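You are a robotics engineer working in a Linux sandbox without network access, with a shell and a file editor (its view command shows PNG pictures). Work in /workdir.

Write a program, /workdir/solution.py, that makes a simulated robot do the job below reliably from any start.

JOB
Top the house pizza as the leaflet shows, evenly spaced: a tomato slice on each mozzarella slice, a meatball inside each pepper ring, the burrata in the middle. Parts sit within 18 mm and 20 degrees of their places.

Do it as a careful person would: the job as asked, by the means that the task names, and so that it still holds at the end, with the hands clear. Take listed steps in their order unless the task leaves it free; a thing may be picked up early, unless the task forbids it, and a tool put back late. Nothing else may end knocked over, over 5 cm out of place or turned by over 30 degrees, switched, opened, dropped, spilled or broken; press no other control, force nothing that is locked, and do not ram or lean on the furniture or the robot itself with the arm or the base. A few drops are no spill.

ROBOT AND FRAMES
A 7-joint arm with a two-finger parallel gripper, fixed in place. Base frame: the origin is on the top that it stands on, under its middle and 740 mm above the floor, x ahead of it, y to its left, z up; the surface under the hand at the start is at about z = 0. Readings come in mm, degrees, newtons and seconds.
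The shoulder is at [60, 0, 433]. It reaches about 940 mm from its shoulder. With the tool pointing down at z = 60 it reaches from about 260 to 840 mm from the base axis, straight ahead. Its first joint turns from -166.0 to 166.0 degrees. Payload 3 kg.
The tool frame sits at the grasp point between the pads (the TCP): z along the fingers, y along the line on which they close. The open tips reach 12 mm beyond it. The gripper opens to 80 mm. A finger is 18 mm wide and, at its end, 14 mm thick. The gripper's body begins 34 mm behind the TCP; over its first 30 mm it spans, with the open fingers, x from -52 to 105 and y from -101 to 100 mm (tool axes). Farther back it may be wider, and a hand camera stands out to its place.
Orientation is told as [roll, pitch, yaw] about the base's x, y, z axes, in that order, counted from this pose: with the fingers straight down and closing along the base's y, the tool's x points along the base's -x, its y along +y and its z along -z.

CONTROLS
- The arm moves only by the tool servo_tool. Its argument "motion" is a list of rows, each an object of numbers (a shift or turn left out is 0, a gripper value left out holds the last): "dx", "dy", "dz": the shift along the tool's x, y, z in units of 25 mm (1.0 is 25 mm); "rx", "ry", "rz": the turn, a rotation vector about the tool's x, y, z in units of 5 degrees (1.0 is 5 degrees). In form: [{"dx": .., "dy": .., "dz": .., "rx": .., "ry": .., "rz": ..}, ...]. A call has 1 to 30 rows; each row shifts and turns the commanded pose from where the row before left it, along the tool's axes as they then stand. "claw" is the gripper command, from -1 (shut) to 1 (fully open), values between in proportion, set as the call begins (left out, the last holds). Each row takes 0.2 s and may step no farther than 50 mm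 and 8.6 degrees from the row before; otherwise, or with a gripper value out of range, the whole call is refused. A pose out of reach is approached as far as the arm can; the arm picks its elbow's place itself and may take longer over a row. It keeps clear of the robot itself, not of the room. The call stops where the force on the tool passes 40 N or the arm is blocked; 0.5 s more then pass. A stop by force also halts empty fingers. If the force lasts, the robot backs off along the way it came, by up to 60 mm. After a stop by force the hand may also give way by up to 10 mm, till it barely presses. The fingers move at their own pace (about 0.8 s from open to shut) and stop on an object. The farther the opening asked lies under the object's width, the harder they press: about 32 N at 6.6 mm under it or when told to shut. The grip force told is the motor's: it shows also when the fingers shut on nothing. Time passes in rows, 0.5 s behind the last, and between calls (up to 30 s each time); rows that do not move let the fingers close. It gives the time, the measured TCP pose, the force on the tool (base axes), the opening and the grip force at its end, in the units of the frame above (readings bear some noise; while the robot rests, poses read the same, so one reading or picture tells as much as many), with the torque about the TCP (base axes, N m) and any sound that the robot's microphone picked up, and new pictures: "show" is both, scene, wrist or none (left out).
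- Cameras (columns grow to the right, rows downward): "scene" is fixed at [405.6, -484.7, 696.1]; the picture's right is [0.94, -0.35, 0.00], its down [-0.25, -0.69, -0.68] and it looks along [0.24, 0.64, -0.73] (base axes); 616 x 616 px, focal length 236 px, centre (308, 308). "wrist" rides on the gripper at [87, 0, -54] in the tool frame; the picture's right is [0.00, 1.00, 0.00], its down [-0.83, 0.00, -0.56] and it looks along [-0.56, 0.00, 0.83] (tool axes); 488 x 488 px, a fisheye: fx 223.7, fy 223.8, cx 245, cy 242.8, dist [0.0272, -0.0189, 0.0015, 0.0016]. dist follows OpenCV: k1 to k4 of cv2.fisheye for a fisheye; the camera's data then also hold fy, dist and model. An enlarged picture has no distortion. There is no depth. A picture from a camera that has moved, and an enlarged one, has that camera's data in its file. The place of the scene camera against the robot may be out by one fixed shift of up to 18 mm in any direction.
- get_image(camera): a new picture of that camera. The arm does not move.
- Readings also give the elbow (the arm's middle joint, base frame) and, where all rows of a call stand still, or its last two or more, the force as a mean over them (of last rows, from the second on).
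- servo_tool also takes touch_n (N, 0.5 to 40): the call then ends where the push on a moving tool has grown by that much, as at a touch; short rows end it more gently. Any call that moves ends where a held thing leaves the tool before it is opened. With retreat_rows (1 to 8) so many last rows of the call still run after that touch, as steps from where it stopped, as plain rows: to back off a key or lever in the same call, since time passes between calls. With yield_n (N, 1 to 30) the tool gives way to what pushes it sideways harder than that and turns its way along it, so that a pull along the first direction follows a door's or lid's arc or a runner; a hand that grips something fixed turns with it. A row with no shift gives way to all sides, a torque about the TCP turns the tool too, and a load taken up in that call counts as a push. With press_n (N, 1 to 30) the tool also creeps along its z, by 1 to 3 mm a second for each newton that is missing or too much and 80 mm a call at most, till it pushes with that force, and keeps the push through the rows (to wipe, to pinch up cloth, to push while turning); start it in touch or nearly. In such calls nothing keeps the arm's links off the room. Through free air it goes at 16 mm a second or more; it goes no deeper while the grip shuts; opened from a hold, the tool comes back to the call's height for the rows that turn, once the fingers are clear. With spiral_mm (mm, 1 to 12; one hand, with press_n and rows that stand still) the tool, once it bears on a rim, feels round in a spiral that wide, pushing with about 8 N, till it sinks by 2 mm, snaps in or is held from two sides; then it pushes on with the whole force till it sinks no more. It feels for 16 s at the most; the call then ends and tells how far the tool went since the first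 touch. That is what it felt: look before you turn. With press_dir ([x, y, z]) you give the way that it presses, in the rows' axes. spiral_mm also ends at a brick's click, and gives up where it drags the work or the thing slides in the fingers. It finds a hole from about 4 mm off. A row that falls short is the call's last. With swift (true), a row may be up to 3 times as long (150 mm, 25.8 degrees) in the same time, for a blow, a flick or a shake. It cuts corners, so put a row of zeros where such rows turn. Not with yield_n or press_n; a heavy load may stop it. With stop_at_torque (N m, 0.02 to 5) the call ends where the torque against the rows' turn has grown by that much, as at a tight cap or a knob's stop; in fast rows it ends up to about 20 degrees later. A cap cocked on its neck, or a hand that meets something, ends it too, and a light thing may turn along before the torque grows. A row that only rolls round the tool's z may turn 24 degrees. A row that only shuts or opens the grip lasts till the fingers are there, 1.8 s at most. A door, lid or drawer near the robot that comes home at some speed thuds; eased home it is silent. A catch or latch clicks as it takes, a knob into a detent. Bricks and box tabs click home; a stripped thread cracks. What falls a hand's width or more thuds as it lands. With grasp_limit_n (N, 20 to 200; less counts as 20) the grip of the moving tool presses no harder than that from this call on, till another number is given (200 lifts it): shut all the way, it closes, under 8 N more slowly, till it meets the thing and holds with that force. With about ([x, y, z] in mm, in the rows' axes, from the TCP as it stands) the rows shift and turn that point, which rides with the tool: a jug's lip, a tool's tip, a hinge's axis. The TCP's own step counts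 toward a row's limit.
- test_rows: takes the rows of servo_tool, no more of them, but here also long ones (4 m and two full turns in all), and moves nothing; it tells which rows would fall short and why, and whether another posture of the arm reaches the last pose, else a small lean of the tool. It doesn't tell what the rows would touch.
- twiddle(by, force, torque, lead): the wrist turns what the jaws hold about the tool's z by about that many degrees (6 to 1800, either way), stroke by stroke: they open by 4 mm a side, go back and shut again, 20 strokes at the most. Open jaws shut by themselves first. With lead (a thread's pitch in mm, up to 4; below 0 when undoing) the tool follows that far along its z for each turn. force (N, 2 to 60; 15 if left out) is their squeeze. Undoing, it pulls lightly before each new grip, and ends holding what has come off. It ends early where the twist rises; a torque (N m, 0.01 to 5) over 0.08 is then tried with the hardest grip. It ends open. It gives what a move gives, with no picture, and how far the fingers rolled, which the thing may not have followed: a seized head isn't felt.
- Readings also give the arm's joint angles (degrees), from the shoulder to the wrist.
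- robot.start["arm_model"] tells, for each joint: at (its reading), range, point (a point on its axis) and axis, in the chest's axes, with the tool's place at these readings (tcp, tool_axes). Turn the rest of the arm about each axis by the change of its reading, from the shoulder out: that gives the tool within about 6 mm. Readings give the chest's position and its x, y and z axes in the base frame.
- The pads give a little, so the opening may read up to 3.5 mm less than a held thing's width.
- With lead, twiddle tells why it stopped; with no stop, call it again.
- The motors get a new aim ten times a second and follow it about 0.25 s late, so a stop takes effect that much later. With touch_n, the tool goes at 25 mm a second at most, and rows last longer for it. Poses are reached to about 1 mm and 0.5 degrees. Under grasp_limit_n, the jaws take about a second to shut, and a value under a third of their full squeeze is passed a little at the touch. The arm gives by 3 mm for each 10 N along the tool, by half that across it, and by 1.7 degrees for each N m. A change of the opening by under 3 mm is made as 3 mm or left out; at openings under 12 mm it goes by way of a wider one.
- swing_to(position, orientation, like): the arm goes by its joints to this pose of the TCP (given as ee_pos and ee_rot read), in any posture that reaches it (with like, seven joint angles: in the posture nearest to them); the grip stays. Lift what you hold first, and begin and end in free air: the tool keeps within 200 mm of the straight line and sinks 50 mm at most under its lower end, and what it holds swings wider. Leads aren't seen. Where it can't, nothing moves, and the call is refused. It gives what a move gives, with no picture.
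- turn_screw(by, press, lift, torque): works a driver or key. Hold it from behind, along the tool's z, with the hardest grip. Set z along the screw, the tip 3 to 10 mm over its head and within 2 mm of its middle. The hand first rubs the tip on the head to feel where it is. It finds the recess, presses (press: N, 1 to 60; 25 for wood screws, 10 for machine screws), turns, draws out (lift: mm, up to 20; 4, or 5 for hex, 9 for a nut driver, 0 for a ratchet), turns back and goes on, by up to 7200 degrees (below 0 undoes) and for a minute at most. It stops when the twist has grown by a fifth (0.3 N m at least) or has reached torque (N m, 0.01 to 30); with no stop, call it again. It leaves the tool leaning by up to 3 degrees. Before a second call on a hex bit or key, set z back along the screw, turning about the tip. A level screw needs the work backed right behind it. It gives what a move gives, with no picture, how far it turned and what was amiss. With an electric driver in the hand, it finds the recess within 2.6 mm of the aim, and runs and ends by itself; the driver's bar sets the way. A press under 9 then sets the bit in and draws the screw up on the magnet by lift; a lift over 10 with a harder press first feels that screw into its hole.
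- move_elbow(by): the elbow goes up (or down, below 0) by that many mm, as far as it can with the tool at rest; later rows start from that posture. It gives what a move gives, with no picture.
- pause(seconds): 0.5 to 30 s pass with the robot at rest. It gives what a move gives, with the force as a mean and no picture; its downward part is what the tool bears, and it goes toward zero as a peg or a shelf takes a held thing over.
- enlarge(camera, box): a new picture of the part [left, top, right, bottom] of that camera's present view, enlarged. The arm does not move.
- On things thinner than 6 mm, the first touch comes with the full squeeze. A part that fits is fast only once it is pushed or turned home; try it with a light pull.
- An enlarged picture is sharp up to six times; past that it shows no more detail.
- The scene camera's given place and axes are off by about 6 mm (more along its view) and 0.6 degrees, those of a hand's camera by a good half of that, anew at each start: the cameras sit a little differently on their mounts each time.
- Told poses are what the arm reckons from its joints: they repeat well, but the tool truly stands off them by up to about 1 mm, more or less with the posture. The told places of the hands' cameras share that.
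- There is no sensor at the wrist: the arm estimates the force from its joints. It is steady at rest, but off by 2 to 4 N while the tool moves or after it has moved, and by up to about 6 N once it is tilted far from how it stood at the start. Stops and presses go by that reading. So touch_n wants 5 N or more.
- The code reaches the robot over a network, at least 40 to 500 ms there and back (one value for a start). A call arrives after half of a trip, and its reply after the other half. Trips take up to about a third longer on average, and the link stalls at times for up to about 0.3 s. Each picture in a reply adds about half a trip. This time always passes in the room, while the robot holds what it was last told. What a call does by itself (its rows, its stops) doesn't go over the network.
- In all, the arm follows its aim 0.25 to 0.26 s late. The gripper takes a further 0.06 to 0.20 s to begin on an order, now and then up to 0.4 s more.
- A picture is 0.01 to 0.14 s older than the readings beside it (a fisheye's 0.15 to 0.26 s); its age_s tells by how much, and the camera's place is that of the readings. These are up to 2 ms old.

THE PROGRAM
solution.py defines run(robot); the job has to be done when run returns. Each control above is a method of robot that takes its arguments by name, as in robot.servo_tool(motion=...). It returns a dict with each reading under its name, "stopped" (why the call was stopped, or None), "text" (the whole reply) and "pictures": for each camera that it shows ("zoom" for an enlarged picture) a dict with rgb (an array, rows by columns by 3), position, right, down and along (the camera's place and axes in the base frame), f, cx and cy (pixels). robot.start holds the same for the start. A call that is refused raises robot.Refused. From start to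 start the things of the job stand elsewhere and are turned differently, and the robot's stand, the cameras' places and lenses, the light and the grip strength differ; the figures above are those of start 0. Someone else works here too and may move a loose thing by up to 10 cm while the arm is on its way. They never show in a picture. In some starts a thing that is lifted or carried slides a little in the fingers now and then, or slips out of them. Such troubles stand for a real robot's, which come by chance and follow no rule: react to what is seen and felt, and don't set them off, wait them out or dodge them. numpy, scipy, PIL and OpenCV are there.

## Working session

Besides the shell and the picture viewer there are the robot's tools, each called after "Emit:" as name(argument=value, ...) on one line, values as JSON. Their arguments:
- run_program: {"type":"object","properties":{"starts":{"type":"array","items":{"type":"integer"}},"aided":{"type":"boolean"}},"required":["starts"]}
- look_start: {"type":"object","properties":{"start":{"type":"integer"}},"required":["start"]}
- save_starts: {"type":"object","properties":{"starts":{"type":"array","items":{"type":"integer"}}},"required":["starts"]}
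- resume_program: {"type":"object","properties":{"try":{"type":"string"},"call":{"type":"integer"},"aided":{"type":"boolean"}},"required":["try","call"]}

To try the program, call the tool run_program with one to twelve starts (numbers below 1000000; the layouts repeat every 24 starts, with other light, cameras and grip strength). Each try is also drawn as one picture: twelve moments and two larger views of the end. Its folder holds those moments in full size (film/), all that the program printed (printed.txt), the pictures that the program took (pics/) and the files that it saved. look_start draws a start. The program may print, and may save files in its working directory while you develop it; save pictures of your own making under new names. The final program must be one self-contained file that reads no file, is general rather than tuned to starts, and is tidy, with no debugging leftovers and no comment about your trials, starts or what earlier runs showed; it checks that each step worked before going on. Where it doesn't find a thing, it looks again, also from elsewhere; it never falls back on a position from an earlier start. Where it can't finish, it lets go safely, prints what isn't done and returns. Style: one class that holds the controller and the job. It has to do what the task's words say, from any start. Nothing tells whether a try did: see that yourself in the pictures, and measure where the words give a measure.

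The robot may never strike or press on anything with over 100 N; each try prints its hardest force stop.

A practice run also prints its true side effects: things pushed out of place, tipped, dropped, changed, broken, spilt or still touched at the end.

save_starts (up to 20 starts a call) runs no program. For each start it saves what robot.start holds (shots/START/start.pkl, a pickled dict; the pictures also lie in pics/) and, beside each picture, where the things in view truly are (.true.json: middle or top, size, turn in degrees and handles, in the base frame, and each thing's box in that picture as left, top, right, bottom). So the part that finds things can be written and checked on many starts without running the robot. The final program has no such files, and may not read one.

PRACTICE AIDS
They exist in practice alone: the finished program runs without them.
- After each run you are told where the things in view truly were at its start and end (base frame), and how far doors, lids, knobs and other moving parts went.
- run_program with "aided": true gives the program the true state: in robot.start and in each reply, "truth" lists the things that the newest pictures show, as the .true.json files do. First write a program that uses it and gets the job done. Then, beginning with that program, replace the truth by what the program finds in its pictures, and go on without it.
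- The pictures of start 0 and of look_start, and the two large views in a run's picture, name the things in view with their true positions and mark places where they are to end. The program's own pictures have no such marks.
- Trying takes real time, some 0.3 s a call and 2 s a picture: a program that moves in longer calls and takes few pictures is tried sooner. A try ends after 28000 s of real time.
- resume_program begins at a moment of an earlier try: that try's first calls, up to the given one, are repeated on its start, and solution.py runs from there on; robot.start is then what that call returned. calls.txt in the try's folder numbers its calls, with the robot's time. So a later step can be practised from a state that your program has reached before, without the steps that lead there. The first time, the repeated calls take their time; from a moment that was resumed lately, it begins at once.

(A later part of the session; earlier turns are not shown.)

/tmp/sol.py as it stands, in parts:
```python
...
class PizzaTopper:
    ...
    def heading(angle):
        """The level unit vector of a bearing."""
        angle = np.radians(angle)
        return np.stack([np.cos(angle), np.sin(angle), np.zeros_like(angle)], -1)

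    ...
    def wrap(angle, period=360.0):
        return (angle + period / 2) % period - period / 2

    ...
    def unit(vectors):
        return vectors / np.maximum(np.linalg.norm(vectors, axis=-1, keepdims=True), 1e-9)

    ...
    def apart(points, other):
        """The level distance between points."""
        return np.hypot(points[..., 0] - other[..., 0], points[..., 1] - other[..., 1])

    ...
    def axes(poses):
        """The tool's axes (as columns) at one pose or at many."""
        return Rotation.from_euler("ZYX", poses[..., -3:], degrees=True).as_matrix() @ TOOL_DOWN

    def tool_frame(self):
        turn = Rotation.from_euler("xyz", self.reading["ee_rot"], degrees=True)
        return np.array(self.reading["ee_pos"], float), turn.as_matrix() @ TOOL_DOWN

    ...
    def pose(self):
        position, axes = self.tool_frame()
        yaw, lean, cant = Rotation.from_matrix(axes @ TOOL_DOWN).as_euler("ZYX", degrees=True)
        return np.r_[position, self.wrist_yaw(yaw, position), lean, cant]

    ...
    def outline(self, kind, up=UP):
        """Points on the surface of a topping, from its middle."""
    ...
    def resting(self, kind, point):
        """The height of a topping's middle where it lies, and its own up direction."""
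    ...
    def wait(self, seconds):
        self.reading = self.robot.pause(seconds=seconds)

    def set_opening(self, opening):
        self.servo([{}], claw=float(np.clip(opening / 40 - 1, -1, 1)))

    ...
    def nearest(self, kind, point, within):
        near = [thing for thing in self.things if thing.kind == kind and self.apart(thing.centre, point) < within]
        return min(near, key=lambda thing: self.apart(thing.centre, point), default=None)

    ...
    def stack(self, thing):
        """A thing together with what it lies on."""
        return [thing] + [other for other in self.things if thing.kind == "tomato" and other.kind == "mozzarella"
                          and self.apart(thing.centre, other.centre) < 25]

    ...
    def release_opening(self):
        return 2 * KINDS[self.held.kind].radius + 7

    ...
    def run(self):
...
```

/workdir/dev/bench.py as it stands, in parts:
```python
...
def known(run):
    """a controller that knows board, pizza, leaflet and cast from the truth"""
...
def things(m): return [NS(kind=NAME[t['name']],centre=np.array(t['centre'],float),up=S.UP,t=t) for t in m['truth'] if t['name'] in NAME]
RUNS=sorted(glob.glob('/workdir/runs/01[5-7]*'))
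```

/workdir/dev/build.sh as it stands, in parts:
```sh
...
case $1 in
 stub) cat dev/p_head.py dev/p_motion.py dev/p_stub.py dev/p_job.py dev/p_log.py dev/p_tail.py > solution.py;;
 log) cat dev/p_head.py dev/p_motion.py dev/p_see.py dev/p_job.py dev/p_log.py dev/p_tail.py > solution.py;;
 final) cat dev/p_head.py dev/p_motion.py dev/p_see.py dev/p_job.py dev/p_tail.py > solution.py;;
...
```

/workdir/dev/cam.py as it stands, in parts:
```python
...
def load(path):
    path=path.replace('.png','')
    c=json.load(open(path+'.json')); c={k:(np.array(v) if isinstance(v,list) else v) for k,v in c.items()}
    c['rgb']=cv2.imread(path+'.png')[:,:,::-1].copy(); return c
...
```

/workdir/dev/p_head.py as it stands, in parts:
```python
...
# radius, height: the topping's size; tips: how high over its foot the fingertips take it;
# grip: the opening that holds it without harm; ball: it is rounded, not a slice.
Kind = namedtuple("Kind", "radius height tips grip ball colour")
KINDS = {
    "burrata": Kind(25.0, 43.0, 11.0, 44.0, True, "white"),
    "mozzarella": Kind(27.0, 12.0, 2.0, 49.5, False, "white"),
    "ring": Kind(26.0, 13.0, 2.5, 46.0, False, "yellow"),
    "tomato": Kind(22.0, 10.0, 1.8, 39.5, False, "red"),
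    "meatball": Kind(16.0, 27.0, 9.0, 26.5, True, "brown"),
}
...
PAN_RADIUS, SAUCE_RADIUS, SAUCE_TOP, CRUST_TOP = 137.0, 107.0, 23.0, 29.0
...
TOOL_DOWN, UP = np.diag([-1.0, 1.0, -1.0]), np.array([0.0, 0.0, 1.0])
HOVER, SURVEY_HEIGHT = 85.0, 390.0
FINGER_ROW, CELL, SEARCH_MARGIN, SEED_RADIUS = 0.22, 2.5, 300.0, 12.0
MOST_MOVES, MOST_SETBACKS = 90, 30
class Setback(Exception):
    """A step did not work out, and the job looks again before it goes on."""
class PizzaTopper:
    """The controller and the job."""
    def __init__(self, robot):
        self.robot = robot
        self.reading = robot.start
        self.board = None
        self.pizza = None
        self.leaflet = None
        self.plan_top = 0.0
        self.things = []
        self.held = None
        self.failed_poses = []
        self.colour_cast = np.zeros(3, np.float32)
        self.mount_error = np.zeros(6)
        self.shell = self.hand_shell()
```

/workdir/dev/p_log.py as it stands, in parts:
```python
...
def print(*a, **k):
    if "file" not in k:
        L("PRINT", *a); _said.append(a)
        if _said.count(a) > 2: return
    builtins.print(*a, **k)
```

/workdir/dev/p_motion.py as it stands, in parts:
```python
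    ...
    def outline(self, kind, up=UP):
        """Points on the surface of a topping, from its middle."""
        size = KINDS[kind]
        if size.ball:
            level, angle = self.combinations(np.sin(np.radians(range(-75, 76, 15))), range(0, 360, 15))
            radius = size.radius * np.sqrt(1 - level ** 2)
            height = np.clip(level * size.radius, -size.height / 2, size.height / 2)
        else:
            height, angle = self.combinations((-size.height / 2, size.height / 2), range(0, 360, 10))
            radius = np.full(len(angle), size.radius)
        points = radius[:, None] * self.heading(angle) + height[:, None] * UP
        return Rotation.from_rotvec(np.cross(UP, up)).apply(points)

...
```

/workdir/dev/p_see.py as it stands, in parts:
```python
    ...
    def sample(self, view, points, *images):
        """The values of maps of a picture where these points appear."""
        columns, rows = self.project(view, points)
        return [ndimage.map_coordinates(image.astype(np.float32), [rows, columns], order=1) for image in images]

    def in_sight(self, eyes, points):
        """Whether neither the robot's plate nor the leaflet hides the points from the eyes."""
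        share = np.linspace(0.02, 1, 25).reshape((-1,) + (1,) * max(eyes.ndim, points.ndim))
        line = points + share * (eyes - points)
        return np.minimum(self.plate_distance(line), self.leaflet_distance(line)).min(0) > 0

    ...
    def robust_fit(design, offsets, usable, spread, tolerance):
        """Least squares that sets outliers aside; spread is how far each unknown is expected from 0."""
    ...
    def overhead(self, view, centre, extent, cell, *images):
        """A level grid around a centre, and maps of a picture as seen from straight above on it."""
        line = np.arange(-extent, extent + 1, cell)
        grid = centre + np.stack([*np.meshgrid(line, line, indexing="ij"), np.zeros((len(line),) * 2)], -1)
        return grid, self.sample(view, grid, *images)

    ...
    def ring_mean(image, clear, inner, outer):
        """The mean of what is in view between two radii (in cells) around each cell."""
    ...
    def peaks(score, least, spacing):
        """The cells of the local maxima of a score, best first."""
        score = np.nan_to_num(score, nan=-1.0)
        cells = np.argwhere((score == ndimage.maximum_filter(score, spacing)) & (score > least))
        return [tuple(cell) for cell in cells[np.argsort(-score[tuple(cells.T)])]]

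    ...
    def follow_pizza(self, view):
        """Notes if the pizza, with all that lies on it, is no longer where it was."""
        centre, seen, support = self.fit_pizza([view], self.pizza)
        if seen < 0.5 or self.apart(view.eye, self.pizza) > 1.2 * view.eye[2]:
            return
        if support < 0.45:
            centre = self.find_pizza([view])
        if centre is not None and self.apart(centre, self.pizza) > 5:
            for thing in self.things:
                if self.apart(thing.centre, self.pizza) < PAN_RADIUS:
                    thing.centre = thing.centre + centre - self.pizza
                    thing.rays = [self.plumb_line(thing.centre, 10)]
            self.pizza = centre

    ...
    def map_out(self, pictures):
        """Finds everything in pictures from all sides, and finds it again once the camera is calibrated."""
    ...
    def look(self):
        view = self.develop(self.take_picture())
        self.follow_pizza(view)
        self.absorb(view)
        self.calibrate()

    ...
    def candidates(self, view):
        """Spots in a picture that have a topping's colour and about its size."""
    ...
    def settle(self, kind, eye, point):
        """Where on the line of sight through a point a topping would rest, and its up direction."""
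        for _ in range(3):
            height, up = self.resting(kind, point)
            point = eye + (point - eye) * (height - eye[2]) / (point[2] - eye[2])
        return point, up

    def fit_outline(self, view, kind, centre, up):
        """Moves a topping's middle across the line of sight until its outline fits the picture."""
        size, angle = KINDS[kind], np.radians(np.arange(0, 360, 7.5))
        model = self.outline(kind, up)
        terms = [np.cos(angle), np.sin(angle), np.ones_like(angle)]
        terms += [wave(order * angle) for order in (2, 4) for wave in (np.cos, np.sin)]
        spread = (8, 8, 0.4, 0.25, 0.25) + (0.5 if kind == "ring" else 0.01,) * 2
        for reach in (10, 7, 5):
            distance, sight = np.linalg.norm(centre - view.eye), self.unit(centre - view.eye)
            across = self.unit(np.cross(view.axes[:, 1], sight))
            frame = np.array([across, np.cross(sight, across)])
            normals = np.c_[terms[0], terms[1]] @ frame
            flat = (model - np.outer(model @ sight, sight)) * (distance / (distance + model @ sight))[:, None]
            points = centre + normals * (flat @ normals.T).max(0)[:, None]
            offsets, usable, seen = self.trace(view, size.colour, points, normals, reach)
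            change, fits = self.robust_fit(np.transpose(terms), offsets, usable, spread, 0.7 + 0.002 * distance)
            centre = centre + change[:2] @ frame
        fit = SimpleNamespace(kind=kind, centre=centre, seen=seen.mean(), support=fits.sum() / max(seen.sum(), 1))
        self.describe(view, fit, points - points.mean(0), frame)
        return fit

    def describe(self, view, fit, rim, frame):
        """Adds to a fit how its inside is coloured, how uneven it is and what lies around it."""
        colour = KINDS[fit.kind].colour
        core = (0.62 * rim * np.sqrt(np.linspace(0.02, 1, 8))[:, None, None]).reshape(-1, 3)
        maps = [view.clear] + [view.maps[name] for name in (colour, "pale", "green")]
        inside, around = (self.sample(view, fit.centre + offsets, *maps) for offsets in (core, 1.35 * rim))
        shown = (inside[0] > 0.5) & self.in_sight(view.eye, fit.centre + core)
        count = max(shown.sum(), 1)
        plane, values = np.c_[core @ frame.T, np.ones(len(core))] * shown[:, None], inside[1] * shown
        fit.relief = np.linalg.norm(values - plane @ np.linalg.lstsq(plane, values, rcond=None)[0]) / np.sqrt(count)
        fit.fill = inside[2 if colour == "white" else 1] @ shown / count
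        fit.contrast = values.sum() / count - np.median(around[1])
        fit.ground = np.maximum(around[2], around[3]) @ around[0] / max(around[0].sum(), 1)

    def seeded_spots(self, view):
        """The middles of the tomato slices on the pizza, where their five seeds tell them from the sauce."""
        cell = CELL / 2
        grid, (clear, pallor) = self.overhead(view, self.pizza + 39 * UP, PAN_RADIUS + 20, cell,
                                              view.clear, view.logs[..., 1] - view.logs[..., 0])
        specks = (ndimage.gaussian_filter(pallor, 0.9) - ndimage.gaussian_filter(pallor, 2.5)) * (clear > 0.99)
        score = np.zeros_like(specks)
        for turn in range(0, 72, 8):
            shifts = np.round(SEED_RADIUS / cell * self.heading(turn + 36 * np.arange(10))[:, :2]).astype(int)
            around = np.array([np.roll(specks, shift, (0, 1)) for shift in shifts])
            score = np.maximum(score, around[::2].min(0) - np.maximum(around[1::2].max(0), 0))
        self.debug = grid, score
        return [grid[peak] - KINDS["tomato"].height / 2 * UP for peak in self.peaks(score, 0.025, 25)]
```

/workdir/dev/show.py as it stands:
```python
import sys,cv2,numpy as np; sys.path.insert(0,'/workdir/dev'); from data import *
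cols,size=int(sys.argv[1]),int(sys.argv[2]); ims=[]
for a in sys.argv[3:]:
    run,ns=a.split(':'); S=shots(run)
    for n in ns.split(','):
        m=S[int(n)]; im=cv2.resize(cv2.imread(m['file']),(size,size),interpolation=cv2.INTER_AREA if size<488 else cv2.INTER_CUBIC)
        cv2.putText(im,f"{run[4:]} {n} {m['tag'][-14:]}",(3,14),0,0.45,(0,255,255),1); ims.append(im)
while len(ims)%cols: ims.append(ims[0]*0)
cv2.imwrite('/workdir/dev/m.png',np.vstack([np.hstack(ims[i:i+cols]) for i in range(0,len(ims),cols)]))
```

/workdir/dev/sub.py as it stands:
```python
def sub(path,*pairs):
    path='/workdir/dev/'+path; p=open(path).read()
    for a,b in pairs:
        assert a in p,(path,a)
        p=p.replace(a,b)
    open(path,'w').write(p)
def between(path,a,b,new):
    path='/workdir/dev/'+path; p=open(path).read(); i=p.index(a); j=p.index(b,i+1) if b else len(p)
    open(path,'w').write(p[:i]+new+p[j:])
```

View /workdir/dev/m.png

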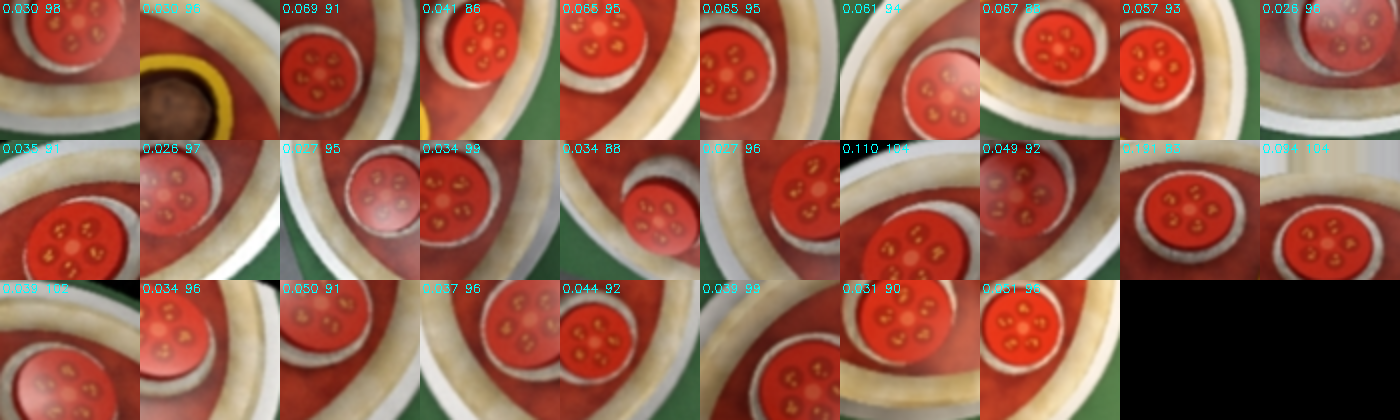

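```bash
cd /workdir/dev; python3 - <<'E'
from sub import *
between('p_see.py','    def seeded_spots(self, view):',None,'''    def seeded_fits(self, view):
        """The tomato slices on the pizza, where their five seeds tell them from the sauce."""
        cell, kind = CELL / 2, "tomato"
        grid, (clear, red, pallor) = self.overhead(view, self.pizza + 39 * UP, PAN_RADIUS, cell, view.clear,
                                                   view.maps["red"], view.logs[..., 1] - view.logs[..., 0])
        specks = (ndimage.gaussian_filter(pallor, 0.9) - ndimage.gaussian_filter(pallor, 2.5)) * (clear > 0.99)
        score = np.zeros_like(specks)
        for turn in range(0, 72, 8):
            shifts = np.round(SEED_RADIUS / cell * self.heading(turn + 36 * np.arange(10))[:, :2]).astype(int)
            around = np.array([np.roll(specks, shift, (0, 1)) for shift in shifts])
            score = np.maximum(score, around[::2].min(0) - np.maximum(around[1::2].max(0), 0))
        score *= self.ring_mean(red, clear, 0, 1.5 * SEED_RADIUS / cell) > 0.85
        return [SimpleNamespace(kind=kind, centre=grid[peak] - KINDS[kind].height / 2 * UP, seen=1.0, support=1.0)
                for peak in self.peaks(score, 0.03, 25)]

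    # ---------------------------------------------------------------- keeping track of the toppings

    def off_line(self, view, fit, point):
        """How far a point lies from the line of sight to a fit."""
        return np.linalg.norm(np.cross(point - view.eye, self.unit(fit.centre - view.eye)))

    def slant(self, view, point):
        """The sine of the angle between the line of sight to a point and the vertical."""
        return self.apart(point, view.eye) / np.linalg.norm(point - view.eye)

    def convincing(self, view, fit, support):
        """Whether a fit shows a topping of its kind by itself, with at least that share of its outline."""
        spot, _ = self.settle(fit.kind, view.eye, fit.centre)
        reach = self.apart(spot, self.pizza)
        if fit.seen < 0.4 or fit.support < support or self.slant(view, fit.centre) > 0.76:
            return False
        if fit.kind == "ring":
            return fit.fill < 0.6
        if fit.kind == "tomato" and reach < SAUCE_RADIUS:
            return False
        return fit.fill > 0.8 and fit.contrast > 0.25 and (reach < PAN_RADIUS + 25 or fit.ground > 0.7)

    def stack_fits(self, view, base, top):
        """The fits of a mozzarella slice and of a tomato slice on it, near two guesses; none if there is no stack."""
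        height = SAUCE_TOP + KINDS["mozzarella"].height
        fits = [self.fit_outline(view, kind, np.r_[guess[:2], height + side * KINDS[kind].height / 2], UP)
                for kind, guess, side in (("mozzarella", base, -1), ("tomato", top, 1))]
        covered = fits[0].fill < 0.8 and fits[1].fill > 0.4 and self.apart(fits[0].centre, fits[1].centre) < 25
        return fits if covered and min(fit.seen for fit in fits) > 0.4 and fits[0].support > 0.48 < fits[1].support else []

    def sightings(self, view, checks):
        """The toppings that a picture shows, starting with the fits made at the known ones."""
        fits = []

        def fresh(kind, point):
            return all(KINDS[fit.kind].colour != KINDS[kind].colour or self.off_line(view, fit, point) > 18 for fit in fits)

        def add(found):
            for fit in found:
                if fresh(fit.kind, fit.centre):
                    fits.append(fit)

        add(fit for _, fit in checks if self.convincing(view, fit, 0.55))
        if self.apart(view.eye, self.pizza) < 1.2 * view.eye[2]:
            add(self.seeded_fits(view))
        guesses = [(kind, *self.settle(kind, view.eye, point)) for kind, point in self.candidates(view)]
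        for kind, point, up in guesses:
            if fresh(kind, point):
                fit = self.fit_outline(view, kind, point, up)
                add([fit] * bool(self.convincing(view, fit, 0.65)))
        slices = [(item.kind, item.centre) for item in self.things + fits] + [guess[:2] for guess in guesses]
        for kind, point in slices:
            if kind == "tomato" and self.apart(point, self.pizza) < SAUCE_RADIUS and fresh("mozzarella", point - 11 * UP):
                base = self.nearest("mozzarella", point, 25)
                add(self.stack_fits(view, point if base is None else base.centre, point))
        return fits

    def ray(self, view, fit):
        """Two weighted equations in a topping's middle and the camera's mount error, from one sighting."""
        line = fit.centre - view.eye
        across = self.unit(np.cross(view.axes[:, 1], line))
        frame = np.array([across, np.cross(self.unit(line), across)])
        mount = -np.c_[frame @ view.axes, np.radians(np.cross(line, frame) @ view.axes)]
        doubt = (0.3 + 0.002 * np.linalg.norm(line)) / (fit.seen * fit.support)
        return np.c_[frame, mount, frame @ fit.centre + mount @ self.mount_error] / doubt

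    @staticmethod
    def bounds(centre, doubts):
        """Equations of the same form that hold a topping near a point, with a doubt for each axis."""
        return np.c_[np.eye(3), np.zeros((3, 6)), centre] / np.array(doubts)[:, None]

    def new_thing(self, kind, centre, doubt, closest):
        """A topping resting near a point; closest is the distance from which its kind is known."""
        height, up = self.resting(kind, centre)
        thing = SimpleNamespace(kind=kind, centre=np.r_[centre[:2], height], up=up, tries=0, closest=closest)
        self.unsettle([thing], doubt)
        return thing

    def unsettle(self, things, doubt):
        """Drops the sightings of toppings that may have shifted since."""
        for thing in things:
            thing.rays = [self.bounds(thing.centre, (doubt, doubt, np.inf))]

    def locate(self, thing):
        """Places a topping by its sightings: at its resting height, unless they clearly put it higher."""
        rays = np.vstack(thing.rays)

        def solve(height, doubt):
            rows = np.vstack([rays, self.bounds(height * UP, (np.inf, np.inf, doubt))])
            return np.linalg.lstsq(rows[:, :3], rows[:, 9] - rows[:, 3:9] @ self.mount_error, rcond=None)[0]

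        for _ in range(2):
            height, thing.up = self.resting(thing.kind, thing.centre)
            thing.centre = solve(height, 0.05)
        free = solve(height, 4.0)
        thing.free = free[2] - height
        if free[2] > height + 5:
            thing.centre = free

    def calibrate(self):
        """Finds how the hand camera sits on its mount, from toppings seen from several poses before any was touched."""
        if self.touched:
            return
        rows = [np.c_[np.diag(1 / MOUNT_DOUBT), np.zeros(6)]]
        for thing in self.things:
            own = np.vstack(thing.rays + [self.bounds(thing.centre, (np.inf, np.inf, 1 + 20 * np.hypot(*thing.up[:2])))])
            rows.append(own[:, 3:] - own[:, :3] @ np.linalg.lstsq(own[:, :3], own[:, 3:], rcond=None)[0])
        rows = np.vstack(rows)
        self.mount_error, _ = self.robust_fit(rows[:, :6], rows[:, 6], np.ones(len(rows), bool), 100 * MOUNT_DOUBT, 3.0)
        for thing in self.things:
            self.locate(thing)

    def absorb(self, view):
        """Updates the known toppings from a picture: adds new ones, and drops those that are plainly gone."""
        checks = [(thing, self.fit_outline(view, thing.kind, thing.centre, thing.up)) for thing in self.things
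                  if self.sample(view, thing.centre[None], view.clear)[0] > 0.5 and self.slant(view, thing.centre) < 0.76]
        found = []
        for fit in self.sightings(view, checks):
            distance = np.linalg.norm(fit.centre - view.eye)
            alike = [thing for thing in self.things if KINDS[thing.kind].colour == KINDS[fit.kind].colour]
            thing = min(alike, key=lambda other: self.off_line(view, fit, other.centre), default=None)
            offset = np.inf if thing is None else self.off_line(view, fit, thing.centre)
            if offset > 24:
                thing = self.new_thing(fit.kind, self.settle(fit.kind, view.eye, fit.centre)[0], 30, np.inf)
                self.things.append(thing)
            elif offset > 4 + 0.025 * distance:
                self.unsettle([thing], 30)
            if KINDS[fit.kind].colour == "white" and distance < thing.closest and fit.fill > 0.8:
                thing.kind = "burrata" if fit.relief > 0.075 - 0.00004 * distance else "mozzarella"
                thing.closest = distance
            thing.rays.append(self.ray(view, fit))
            found.append(thing)
        gone = [thing for thing, fit in checks if not any(thing is other for other in found)
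                and fit.seen > 0.55 and self.slant(view, thing.centre) < 0.62]
        self.things = [thing for thing in self.things if not any(thing is other for other in gone)]
        for thing in sorted(self.things, key=lambda other: other.kind == "tomato"):
            self.locate(thing)

    def check_hold(self):
        """Feels whether the held thing is still there, squeezing a little more if the grip is weak."""
        kind = self.held.kind
        if self.reading["grasp_force"] < HOLD_FORCE and self.reading["width"] > KINDS[kind].grip - 2:
            self.set_opening(self.reading["width"] - 3.1)
            self.wait(1.0)
        if self.reading["grasp_force"] < HOLD_FORCE:
            self.set_opening(self.release_opening())
            self.held = None
            raise Setback(f"the {kind} is not in the hand")
''')
sub('p_see.py',('thing.rays = [self.plumb_line(thing.centre, 10)]','self.unsettle([thing], 10)'))
sub('p_head.py',('SEED_RADIUS = 0.22, 2.5, 300.0, 12.0','SEED_RADIUS = 0.22, 2.5, 300.0, 11.3\nMOUNT_DOUBT, HOLD_FORCE = np.array([4.0, 4.0, 4.0, 0.4, 0.4, 0.4]), 0.45'),
 ('        self.failed_poses = []\n','        self.touched = False\n        self.failed_poses = []\n'),
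 ('2.0, 49.5, False','2.0, 49.0, False'),('1.8, 39.5, False','1.8, 39.0, False'))
E
cat > replay.py <<'E'
"""Replays the pictures of a run through the perception and compares with the truth."""
from bench import *
import multiprocessing as mp
def work(run):
    k,M=known(run); c=S.PizzaTopper(NS(start={})); out=[]; E=[]
    c.board=NS(centre=k.board.centre+[10,-12,0],yaw=k.board.yaw+2)
    SV=[m for m in M if m['tag']=='survey'][:4]; t0=time.time()
    c.map_out([cam.load(m['file']) for m in SV]); world=[]
    for m in SV:
        for t in things(m):
            if not any(c.apart(t.centre,w.centre)<5 for w in world): world.append(t)
    def compare(world,n,limit):
        for t in c.things:
            d=[c.apart(t.centre,w.centre) if w.kind==t.kind else 999 for w in world]+[999]
            if min(d)>limit: out.append(f"{n}:false {t.kind} {t.centre.round()} {min(d):.0f}")
        for w in world:
            if c.nearest(w.kind,w.centre,limit) is None: out.append(f"{n}:missing {w.kind} {w.centre}")
    compare(world,'survey',7)
    err=np.array([c.nearest(w.kind,w.centre,7).centre-w.centre for w in world if c.nearest(w.kind,w.centre,7)])
    head=f"{run[-11:]} {time.time()-t0:.0f}s n={len(c.things)} mean {err.mean(0).round(1)} max {np.abs(err).max(0).round(1)} board {(c.board.centre-k.board.centre)[:2].round(1)} {c.wrap(c.board.yaw-k.board.yaw,180):.1f} pizza {(c.pizza-k.pizza)[:2].round(1)} mount {c.mount_error.round(2)}"
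    last=None; t0=time.time(); n=0
    for m in M[SV[-1]['n']+1:]:
        c.reading=m; p,A=c.tool_frame(); T=things(m); h=m['held']
        if h and not any(t.kind==h['kind'] and np.linalg.norm(t.centre-p-A@h['offset'])<16 for t in T):
            if c.held is None and last_t is not None: c.things=[t for t in c.things if t is not last_t]
            c.held=None; continue
        if h and c.held is None:
            off=np.array(h['offset']); c.held=NS(kind=h['kind'],offset=off,outline=off+c.outline(h['kind'],A@h['up'])@A)
            c.things=[t for t in c.things if t is not last_t]; c.touched=True; c.unsettle(c.things,3)
        if not h and c.held is not None:
            if 'put' in m['tag']:
                t=min([t for t in T if t.kind==c.held.kind],key=lambda t:c.apart(t.centre,p+A@S.CAMERA)); c.things.append(c.new_thing(t.kind,t.centre+[1.5,-1.5,0],6,0)); c.unsettle(c.things,3)
            c.held=None
        if p[2]<60 or 'survey' in m['tag'] or (last is not None and np.linalg.norm(p-last)<8 and h): continue
        last=p; before=list(c.things); piz=c.pizza
        c.take_picture=lambda:cam.load(m['file']); c.look(); n+=1
        if piz is not c.pizza: out.append(f"{m['n']}:pizza {c.pizza-k.pizza}")
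        if h: T=[t for t in T if np.linalg.norm(t.centre-p-A@h['offset'])>16]
        dist=lambda t:min([c.apart(t.centre,w.centre) for w in T if w.kind==t.kind]+[999])
        for t in before:
            if not any(t is o for o in c.things) and dist(t)<10: out.append(f"{m['n']}:dropped {t.kind} {t.centre.round()}")
        for t in c.things:
            if not any(t is o for o in before): out.append(f"{m['n']}:{'FALSE' if dist(t)>8 else 'new'} {t.kind} {t.centre.round()}")
            elif dist(t)<20:
                w=min([w for w in T if w.kind==t.kind],key=lambda w:c.apart(t.centre,w.centre))
                if np.linalg.norm(t.centre-w.centre)>4.5 and not getattr(t,'told',0): t.told=1; out.append(f"{m['n']}:off {t.kind} {t.centre.round()} {(t.centre-w.centre).round()}")
        if m['tag']=='pick/look':
            tip=p+A[:,2]*85; last_t=min(c.things,key=lambda t:np.linalg.norm(t.centre-tip))
            w=min([w for w in T if w.kind==last_t.kind] or T,key=lambda w:c.apart(last_t.centre,w.centre)); e=last_t.centre-w.centre; y=np.radians(c.pose()[3])
            E.append((last_t.kind,e[0]*np.cos(y)+e[1]*np.sin(y),-e[0]*np.sin(y)+e[1]*np.cos(y),e[2],last_t.free))
    a=np.array([e[1:] for e in E])
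    return head+f"\n     {(time.time()-t0)/n:.2f}s grasp mean {a.mean(0).round(1)} max {np.abs(a).max(0).round(1)} mount {c.mount_error.round(2)}"+''.join('\n     '+o for o in out[:9]),E
if __name__=='__main__':
    runs=[r for r in RUNS if any(r.endswith('start'+a) or a in r[-14:-7] and len(a)==3 for a in sys.argv[1:])] if sys.argv[1:] else RUNS
    with mp.Pool(2) as P: R=P.map(work,runs,1)
    for r,_ in R: print(r)
    E=sum([e for _,e in R],[])
    for k in S.KINDS:
        a=np.array([e[1:] for e in E if e[0]==k])
        if len(a): print(k,len(a),np.median(a,0).round(1),a.std(0).round(1))
E
time OMP_NUM_THREADS=1 python3 replay.py
```

```text
/workdir/dev/replay.py:52: RuntimeWarning: Mean of empty slice.
  return head+f"\n     {(time.time()-t0)/n:.2f}s grasp mean {a.mean(0).round(1)} max {np.abs(a).max(0).round(1)} mount {c.mount_error.round(2)}"+''.join('\n     '+o for o in out[:9]),E
numpy/_core/_methods.py:144: RuntimeWarning: invalid value encountered in scalar divide
  ret = ret.dtype.type(ret / rcount)
multiprocessing.pool.RemoteTraceback: 
"""
Traceback (most recent call last):
  File "/workdir/dev/replay.py", line 52, in work
    return head+f"\n     {(time.time()-t0)/n:.2f}s grasp mean {a.mean(0).round(1)} max {np.abs(a).max(0).round(1)} mount {c.mount_error.round(2)}"+''.join('\n     '+o for o in out[:9]),E
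                                                                                        ~~~~~~~~~~~~~^^^
ValueError: zero-size array to reduction operation maximum which has no identity
"""

The above exception was the direct cause of the following exception:

Traceback (most recent call last):
  File "/workdir/dev/replay.py", line 55, in <module>
    with mp.Pool(2) as P: R=P.map(work,runs,1)
                            ~~~~~^^^^^^^^^^^^^
ValueError: zero-size array to reduction operation maximum which has no identity

real	1m50.905s
user	3m34.944s
sys	0m2.489s
```

```bash
cd /workdir/dev; sed -i 's/a=np.array(\[e\[1:\] for e in E\])$/a=np.array([e[1:] for e in E] or [[0]*4])/; s|{(time.time()-t0)/n:.2f}|{(time.time()-t0)/max(n,1):.2f}|' replay.py; time OMP_NUM_THREADS=1 python3 replay.py
```

```text
/015_start1 6s n=13 mean [ 1.3 -1.  -0.3] max [3.3 4.9 0.5] board [ 1.3 -0.3] 0.1 pizza [ 1.3 -0.3] mount [ 1.46 -3.65  3.17  0.18 -0.37  0.08]
     0.23s grasp mean [-0.6 -0.2 -0.3 -0.5] max [3.3 1.4 0.5 6.1] mount [ 1.4  -3.12  1.05  0.1  -0.31  0.01]
     8:off mozzarella [474. 426.   6.] [6. 1. 0.]
     40:off burrata [259. 449.  44.] [ 4. -1. -1.]
     59:FALSE mozzarella [214. 515.  29.]
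     59:FALSE tomato [219. 513.  40.]
/015_start4 7s n=13 mean [ 3.3 -1.4 -0.3] max [5.5 2.6 0.5] board [ 3.4 -1.5] 0.0 pizza [ 3.3 -1.5] mount [ 1.67  1.07 -4.7  -0.27 -0.18  0.39]
     0.23s grasp mean [-0.8  0.3 -0.1 -0.6] max [6.6 2.4 2.1 7.8] mount [ 1.02  0.26 -4.81 -0.36 -0.1   0.38]
     survey:false burrata [129. 763.  27.] 10
     survey:missing burrata [121. 768.  25.]
     6:off burrata [127. 766.  27.] [ 6. -2.  2.]
     6:off mozzarella [520. 546.   6.] [ 5. -0. -0.]
     27:off ring [405. 692.  19.] [ 0. -5. -0.]
     38:FALSE mozzarella [270. 559.  29.]
     38:FALSE tomato [269. 558.  40.]
     40:new ring [305. 689.  19.]
     54:FALSE mozzarella [270. 435.  29.]
016_start10 6s n=13 mean [ 0.2 -2.3 -0.3] max [1.8 6.3 1.5] board [ 0.2 -1.6] 0.0 pizza [ 0.3 -1.6] mount [-0.53 -0.29  0.04  0.1  -0.04 -0.07]
     0.23s grasp mean [-1.5 -0.5 -0.3 -0.6] max [4.  1.4 1.5 6.2] mount [-1.56 -0.61 -2.38 -0.1   0.04  0.01]
     46:new tomato [267. 104.  17.]
     56:FALSE mozzarella [234. 329.  29.]
     56:FALSE tomato [233. 329.  40.]
     62:FALSE mozzarella [372. 291.  29.]
     62:FALSE tomato [362. 297.  40.]
     77:off burrata [302. 344.  44.] [-3. -6. -1.]
016_start14 6s n=13 mean [-1.1 -0.8 -0.1] max [3.2 5.7 1.9] board [-3.  -2.2] -0.1 pizza [-1.2 -1.8] mount [ 3.93 -0.8  -2.16  0.1  -0.11 -0.27]
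     0.24s grasp mean [-1.3  0.8 -0.  -1.5] max [5.2 1.4 1.8 4.6] mount [ 3.68 -0.35 -3.11  0.09 -0.08 -0.27]
     6:off burrata [ 470. -124.   28.] [-3.  3.  2.]
     26:off burrata [554. 217.  44.] [-5. -2. -1.]
     27:pizza [-6.38939051 -1.69985601  0.        ]
     27:off mozzarella [614. 172.  29.] [-7. -1.  0.]
     27:off mozzarella [563. 286.  29.] [-8. -2.  0.]
     30:pizza [-1.49090183 -4.10566623  0.        ]
     40:new ring [413.  84.  19.]
     53:FALSE mozzarella [632. 244.  29.]
     53:FALSE tomato [630. 243.  40.]
016_start22 6s n=13 mean [-1.5 -1.1 -0.3] max [3.6 5.  0.5] board [-1.6 -1.2] 0.1 pizza [-0.9 -0.7] mount [ 0.87 -1.72  0.8  -0.01 -0.06 -0.14]
     0.21s grasp mean [ 0.1  1.7 -0.3 -1.6] max [1.4 2.6 0.5 5.4] mount [ 0.72 -1.84 -0.62 -0.11 -0.02 -0.16]
     6:off burrata [712. 432.  33.] [-4. -3. -1.]
     11:off mozzarella [377.  54.  26.] [-1.  0.  8.]
/016_start5 6s n=13 mean [ 0.4 -1.2 -0.2] max [1.5 3.4 0.5] board [ 0.7 -1.1] -0.0 pizza [ 0.7 -1.1] mount [ 2.03 -2.96 -2.71 -0.01  0.02 -0.14]
     0.29s grasp mean [0. 0. 0. 0.] max [0 0 0 0] mount [ 3.   -2.03 -3.52  0.05 -0.02 -0.25]
     survey:false burrata [128. 773.  27.] 11
     survey:missing burrata [121. 782.  22.]
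/016_start8 6s n=13 mean [ 0.6 -1.5 -0.2] max [1.2 1.9 0.5] board [ 0.6 -1.2] -0.1 pizza [ 0.9 -1.3] mount [-1.93 -0.31  9.1  -0.15  0.17 -0.12]
     0.22s grasp mean [-0.2 -0.9 -0.1 -0.6] max [1.6 3.5 1.8 6.2] mount [-2.3   0.2   8.44 -0.15  0.2  -0.09]
     survey:false burrata [127. 701.  27.] 8
     survey:missing burrata [121. 707.  25.]
     6:off burrata [124. 704.  27.] [ 3. -3.  2.]
     56:FALSE mozzarella [249. 351.  29.]
     56:FALSE tomato [250. 351.  40.]
     70:off burrata [306. 392.  44.] [-1. -5. -1.]
/016_start9 6s n=14 mean [ 0.1 -0.9 -0.1] max [1.8 5.8 2.3] board [-0.9 -1.2] -0.1 pizza [ 0.2 -1.6] mount [ 2.33  2.74  6.26  0.12 -0.19  0.01]
     0.21s grasp mean [-1.7 -0.3 -0.1 -1.5] max [3.7 1.4 2.2 5.6] mount [ 1.83  4.07  5.8   0.23 -0.15  0.07]
     survey:false mozzarella [ 629. -403.    6.] 643
     20:off burrata [558. 143.  44.] [-4. -3. -1.]
     35:off mozzarella [574. 215.  34.] [ 2. -1.  5.]
     46:FALSE mozzarella [631. 169.  29.]
     46:FALSE tomato [632. 171.  40.]
017_start29 7s n=13 mean [-0.1  0.3 -0.2] max [0.6 1.6 0.5] board [0.  0.4] -0.1 pizza [0.1 0.4] mount [-0.16 -2.69  1.47  0.11  0.33  0.01]
     0.30s grasp mean [0. 0. 0. 0.] max [0 0 0 0] mount [-0.41 -2.73  1.85  0.14  0.36  0.01]
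     survey:false burrata [127. 777.  27.] 8
     survey:missing burrata [121. 782.  22.]
     6:dropped burrata [127. 777.  27.]
017_start38 6s n=13 mean [ 0.9  0.5 -0.2] max [2.6 2.1 0.5] board [-0.5  0.1] -0.2 pizza [ 0.6 -0.2] mount [ 2.03  2.    8.71 -0.03  0.14  0.02]
     0.20s grasp mean [-1.7  0.1 -0.  -0.8] max [4.9 1.8 1.7 5.2] mount [ 2.16  1.62  7.1  -0.17  0.22 -0.11]
     survey:false burrata [ 470. -119.   28.] 8
     survey:missing burrata [ 473. -127.   26.]
     6:off burrata [ 471. -123.   28.] [-2.  4.  2.]
     16:off burrata [563. 215.  44.] [ 4. -4. -1.]
     27:pizza [-4.15099225 -3.61215182  0.        ]
     27:off mozzarella [616. 168.  29.] [-5. -5.  0.]
     27:off mozzarella [565. 284.  29.] [-5. -5.  0.]
     35:new ring [474.  21.  19.]
     39:pizza [-1.57430421  1.35913315  0.        ]
017_start46 6s n=13 mean [-0.9 -1.8 -0.3] max [2.6 6.2 0.5] board [-0.7 -1.7] 0.0 pizza [-0.2 -1.3] mount [ 1.07  0.1  -0.72 -0.18  0.23 -0.07]
     0.22s grasp mean [-0.6  1.  -0.2 -0.9] max [1.4 3.4 0.5 5.5] mount [ 1.42 -0.2  -1.69 -0.27  0.24 -0.14]
     6:off burrata [714. 431.  33.] [-2. -4. -1.]
     11:off mozzarella [377.  54.  26.] [-1. -0.  8.]
     15:off burrata [565. 133.  44.] [-4. -5. -1.]
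     15:new mozzarella [521.  73.  29.]
     24:new mozzarella [ 581. -161.    6.]
     46:FALSE mozzarella [589. 206.  29.]
     46:FALSE tomato [589. 208.  40.]
     60:FALSE mozzarella [611.  94.  29.]
     60:FALSE tomato [614.  87.  40.]
017_start69 6s n=13 mean [ 1.3 -0.3 -0.3] max [2.8 3.7 0.5] board [1.1 0.3] 0.1 pizza [ 1.3 -0. ] mount [-0.47 -0.92  4.42  0.1   0.03  0.23]
     0.22s grasp mean [-0.5 -1.  -0.3 -1. ] max [2.2 1.9 0.5 5.9] mount [-2.37 -0.64  4.11  0.11  0.19  0.36]
     36:off burrata [309. 450.  44.] [ 5. -0. -1.]
     38:FALSE mozzarella [284. 514.  29.]
     38:FALSE tomato [284. 514.  40.]
     60:FALSE mozzarella [331. 553.  29.]
     60:FALSE tomato [331. 548.  40.]
     68:dropped mozzarella [353. 504.  29.]
     68:dropped tomato [353. 502.  40.]
     73:new meatball [550. 641.  14.]
     76:new tomato [353. 503.  40.]
burrata 10 [-3.5  0.3  0.6 -5.7] [2.4 1.9 1.2 0.8]
mozzarella 30 [-0.7 -0.6 -0.  -0.4] [0.8 1.  0.  1.1]
ring 30 [-0.8 -0.3 -0.5 -0.5] [0.5 1.  0.  0.7]
tomato 24 [ 0.  -0.4 -0.  -0. ] [0.9 0.9 0.  1. ]
meatball 20 [-1.   0.1 -0.5 -0.3] [0.9 1.2 0.2 0.9]
real	1m53.815s
user	3m39.755s
sys	0m2.079s
```

```bash
cd /workdir/dev; python3 - <<'E'
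from sub import *
sub('p_head.py',('''# grip: the opening that holds it without harm; ball: it is rounded, not a slice.
Kind = namedtuple("Kind", "radius height tips grip ball colour")''','''# grip: the opening that holds it without harm; belly: a ball's widest height (0 for a slice).
Kind = namedtuple("Kind", "radius height tips grip belly colour")'''),
('44.0, True,','44.0, 15.0,'),('26.5, True,','26.5, 13.5,'),(', False, "',', 0, "'))
sub('p_motion.py',('if size.ball:','if size.belly:'),('np.clip(level * size.radius, -size.height / 2, size.height / 2)','np.clip(size.belly + level * size.radius, 0, size.height) - size.height / 2'))
sub('p_job.py',('size.ball','size.belly'))
sub('p_see.py',('self.describe(view, fit, points - points.mean(0), frame)','self.describe(view, fit, points + change[:2] @ frame, frame)'),
('''        free = solve(height, 4.0)
        thing.free = free[2] - height
        if free[2] > height + 5:
''','''        free = solve(height, 5.0)
        thing.free = free[2] - height
        if thing.tries > 1 and free[2] > height + 3:
'''),
('"""Places a topping by its sightings: at its resting height, unless they clearly put it higher."""','"""Places a topping by its sightings: at its resting height, or higher once a try has failed there."""'),
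('self.apart(centre, self.pizza) > 5:','self.apart(centre, self.pizza) > 12:'),
('''        gone = [thing for thing, fit in checks if not any(thing is other for other in found)
                and fit.seen > 0.55 and self.slant(view, thing.centre) < 0.62]
''','''        gone = [thing for thing, fit in checks if not any(thing is other for other in found) and self.absent(view, fit)]
'''),
('''    def stack_fits(self''','''    def absent(self, view, fit):
        """Whether a fit shows that the topping which it started from is not there."""
        if fit.seen < 0.55 or self.slant(view, fit.centre) > 0.62:
            return False
        if fit.kind == "tomato" and self.apart(fit.centre, self.pizza) < SAUCE_RADIUS:
            return fit.fill < 0.4
        return fit.support < 0.45

    def stack_fits(self'''),
('covered = fits[0].fill < 0.8 and fits[1].fill > 0.4 and','covered = fits[0].fill < 0.8 and fits[0].pale_rim > 0.2 and fits[1].fill > 0.4 and'),
)
between('p_see.py','    def describe(self','    def seeded_fits','''    def describe(self, view, fit, outline, frame):
        """Adds to a fit how its inside is coloured, how uneven that is and what lies around it."""
        colour, middle = KINDS[fit.kind].colour, outline.mean(0)
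        core = (0.62 * (outline - middle) * np.sqrt(np.linspace(0.02, 1, 8))[:, None, None]).reshape(-1, 3)
        maps = [view.clear] + [view.maps[name] for name in (colour, "pale", "green")]
        inside, rim, around = (self.sample(view, middle + offsets, *maps)
                               for offsets in (core, 0.88 * (outline - middle), 1.35 * (outline - middle)))
        shown = (inside[0] > 0.5) & self.in_sight(view.eye, middle + core)
        count = max(shown.sum(), 1)
        plane, values = np.c_[core @ frame.T, np.ones(len(core))] * shown[:, None], inside[1] * shown
        fit.relief = np.linalg.norm(values - plane @ np.linalg.lstsq(plane, values, rcond=None)[0]) / np.sqrt(count)
        fit.fill = inside[2 if colour == "white" else 1] @ shown / count
        fit.pale_rim = rim[2].mean()
        fit.contrast = values.sum() / count - np.median(around[1])
        fit.ground = np.maximum(around[2], around[3]) @ around[0] / max(around[0].sum(), 1)

''')
E
time OMP_NUM_THREADS=1 python3 replay.py; python3 show.py 3 488 016_start9:2,3,4,5 017_start29:6 017_start69:68
```

```text
/015_start1 7s n=13 mean [ 1.2 -0.9 -0.3] max [2.6 2.8 0.5] board [ 1.4 -0.3] 0.1 pizza [ 1.4 -0.3] mount [ 0.85 -3.24  3.63  0.26 -0.3   0.1 ]
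     0.25s grasp mean [-0.5 -0.4 -0.3 -0.6] max [1.5 1.2 0.5 1.7] mount [ 1.09 -3.28  1.37  0.11 -0.29  0.05]
     8:off mozzarella [474. 426.   6.] [6. 1. 0.]
/015_start4 7s n=13 mean [ 3.4 -1.5 -0.1] max [5.7 2.5 2. ] board [ 3.4 -1.5] 0.0 pizza [ 3.3 -1.5] mount [ 1.2   1.41 -4.21 -0.2  -0.14  0.42]
     0.26s grasp mean [-0.4  0.2 -0.5 -0.4] max [2.4 2.3 3.5 2.1] mount [ 0.68  0.48 -4.22 -0.29 -0.01  0.32]
     6:off burrata [124. 767.  22.] [ 3. -1. -3.]
     6:off mozzarella [520. 546.   6.] [ 5. -0. -0.]
     40:new ring [305. 689.  18.]
     61:FALSE mozzarella [305. 596.  29.]
     61:FALSE tomato [320. 597.  40.]
016_start10 6s n=13 mean [ 0.1 -2.2 -0.3] max [1.7 4.2 1.5] board [ 0.2 -1.6] 0.0 pizza [ 0.3 -1.6] mount [-1.02 -0.09  0.38  0.15  0.02 -0.06]
     0.23s grasp mean [-1.5 -0.4 -0.3 -0.5] max [2.3 1.3 1.5 2.7] mount [-1.51 -0.76 -2.05 -0.09  0.04  0.02]
     46:new tomato [267. 104.  17.]
     62:FALSE mozzarella [372. 291.  29.]
     62:FALSE tomato [362. 297.  40.]
016_start14 6s n=13 mean [-1.  -0.8 -0.1] max [3.2 5.3 1.9] board [-3.  -2.1] -0.1 pizza [-1.2 -1.8] mount [ 4.11 -0.88 -2.15  0.09 -0.13 -0.28]
     0.26s grasp mean [-1.7  1.2 -0.  -1.9] max [3.4 1.8 1.6 3.8] mount [ 4.33 -1.37 -2.99 -0.01 -0.11 -0.34]
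     40:new ring [412.  84.  18.]
     63:off tomato [460. 494.   5.] [-0. -5. -0.]
016_start22 6s n=13 mean [-1.4 -0.9 -0.3] max [2.5 2.4 0.5] board [-1.7 -1.2] 0.1 pizza [-0.9 -0.8] mount [ 0.11 -1.24  1.08  0.07  0.03 -0.11]
     0.21s grasp mean [ 0.7  0.9 -0.2  0.5] max [2.2 1.5 0.5 2.5] mount [-0.25 -1.69 -0.55 -0.08  0.11 -0.14]
/016_start5 6s n=13 mean [ 0.4 -1.2 -0.3] max [1.6 3.5 0.5] board [ 0.7 -1.1] -0.0 pizza [ 0.8 -1.1] mount [ 1.78 -2.9  -2.57  0.01  0.04 -0.12]
     0.32s grasp mean [0. 0. 0. 0.] max [0 0 0 0] mount [ 2.89 -2.11 -3.72  0.02 -0.03 -0.22]
     survey:false burrata [125. 776.  27.] 7
     survey:missing burrata [121. 782.  22.]
     6:off burrata [124. 777.  27.] [ 3. -5.  5.]
/016_start8 6s n=13 mean [ 0.8 -1.7 -0.1] max [4.  4.4 2. ] board [ 0.6 -1.2] -0.1 pizza [ 0.9 -1.3] mount [-2.47 -0.38  9.65 -0.12  0.21 -0.06]
     0.22s grasp mean [-0.6 -1.3 -0.5 -0.4] max [1.1 2.5 3.5 3.4] mount [-3.07 -0.59  8.69 -0.22  0.3  -0.07]
/016_start9 6s n=14 mean [ 0.1 -1.2 -0.1] max [1.7 3.1 2.1] board [-0.9 -1.2] -0.0 pizza [ 0.1 -1.6] mount [ 2.67  2.73  6.01  0.1  -0.21 -0.03]
     0.23s grasp mean [-1.7 -0.1 -0.1 -1.6] max [2.5 1.6 2.  3.2] mount [ 2.23  3.66  5.98  0.2  -0.18  0.02]
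     survey:false mozzarella [ 630. -403.    6.] 643
     35:off mozzarella [577. 215.  29.] [ 5. -1.  0.]
017_start29 6s n=13 mean [0.2 0.1 0.1] max [2.6 2.1 4.9] board [0.  0.4] -0.1 pizza [0.1 0.4] mount [-0.54 -2.67  1.63  0.13  0.37  0.04]
     0.39s grasp mean [0. 0. 0. 0.] max [0 0 0 0] mount [-0.42 -2.7   1.85  0.15  0.37  0.02]
     6:off burrata [124. 780.  27.] [ 3. -2.  5.]
     8:dropped burrata [124. 780.  27.]
017_start38 7s n=13 mean [ 0.7  0.8 -0.1] max [2.5 4.3 1.7] board [-0.5  0.1] -0.2 pizza [ 0.6 -0.3] mount [ 2.35  1.9   8.71 -0.05  0.12 -0.02]
     0.31s grasp mean [-1.7  0.3 -0.1 -0.9] max [3.1 2.1 1.4 2.5] mount [ 2.62  1.06  7.36 -0.22  0.18 -0.15]
     35:new ring [473.  21.  18.]
     39:off mozzarella [576. 288.  29.] [ 6. -1.  0.]
017_start46 8s n=13 mean [-0.8 -1.6 -0.3] max [1.9 3.5 0.5] board [-0.7 -1.7] 0.0 pizza [-0.2 -1.3] mount [ 0.32  0.56 -0.37 -0.1   0.32 -0.04]
     0.28s grasp mean [-0.4  0.6 -0.2 -0.8] max [1.3 2.6 0.5 2.8] mount [ 0.65  0.01 -1.38 -0.22  0.35 -0.14]
     15:off burrata [566. 133.  44.] [-3. -5. -1.]
     15:new mozzarella [522.  72.  29.]
     24:new mozzarella [ 581. -161.    6.]
     70:dropped mozzarella [640. 150.  29.]
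     70:off tomato [642. 150.  28.] [  2.  -1. -12.]
     72:new mozzarella [640. 150.  29.]
017_start69 8s n=13 mean [ 1.2 -0.1 -0.3] max [2.6 1.4 0.5] board [1.1 0.3] 0.1 pizza [ 1.3 -0. ] mount [-1.11 -0.45  4.74  0.19  0.12  0.24]
     0.28s grasp mean [-0.4 -0.7 -0.3 -0.7] max [1.9 1.5 0.5 1.4] mount [-2.05 -0.7   4.15  0.12  0.17  0.35]
     60:FALSE mozzarella [331. 553.  29.]
     60:FALSE tomato [331. 548.  40.]
     68:dropped mozzarella [353. 504.  29.]
     68:off tomato [353. 502.  28.] [  2.  -1. -12.]
     73:new meatball [550. 640.  14.]
     76:new mozzarella [355. 505.  29.]
     78:dropped tomato [353. 502.  40.]
burrata 10 [-1.6  0.3 -0.5 -1.6] [1.7 1.4 1.8 2. ]
mozzarella 30 [-0.7 -0.5 -0.  -0.8] [0.8 1.  0.  1.2]
ring 30 [-1.  -0.5 -0.5 -0.8] [0.6 1.  0.  0.7]
tomato 24 [-0.2 -0.5 -0.  -0.4] [1. 1. 0. 1.]
meatball 20 [-1.1  0.3 -0.5 -0.9] [0.9 1.1 0.2 1.1]
real	2m7.454s
user	3m58.636s
sys	0m2.902s
```

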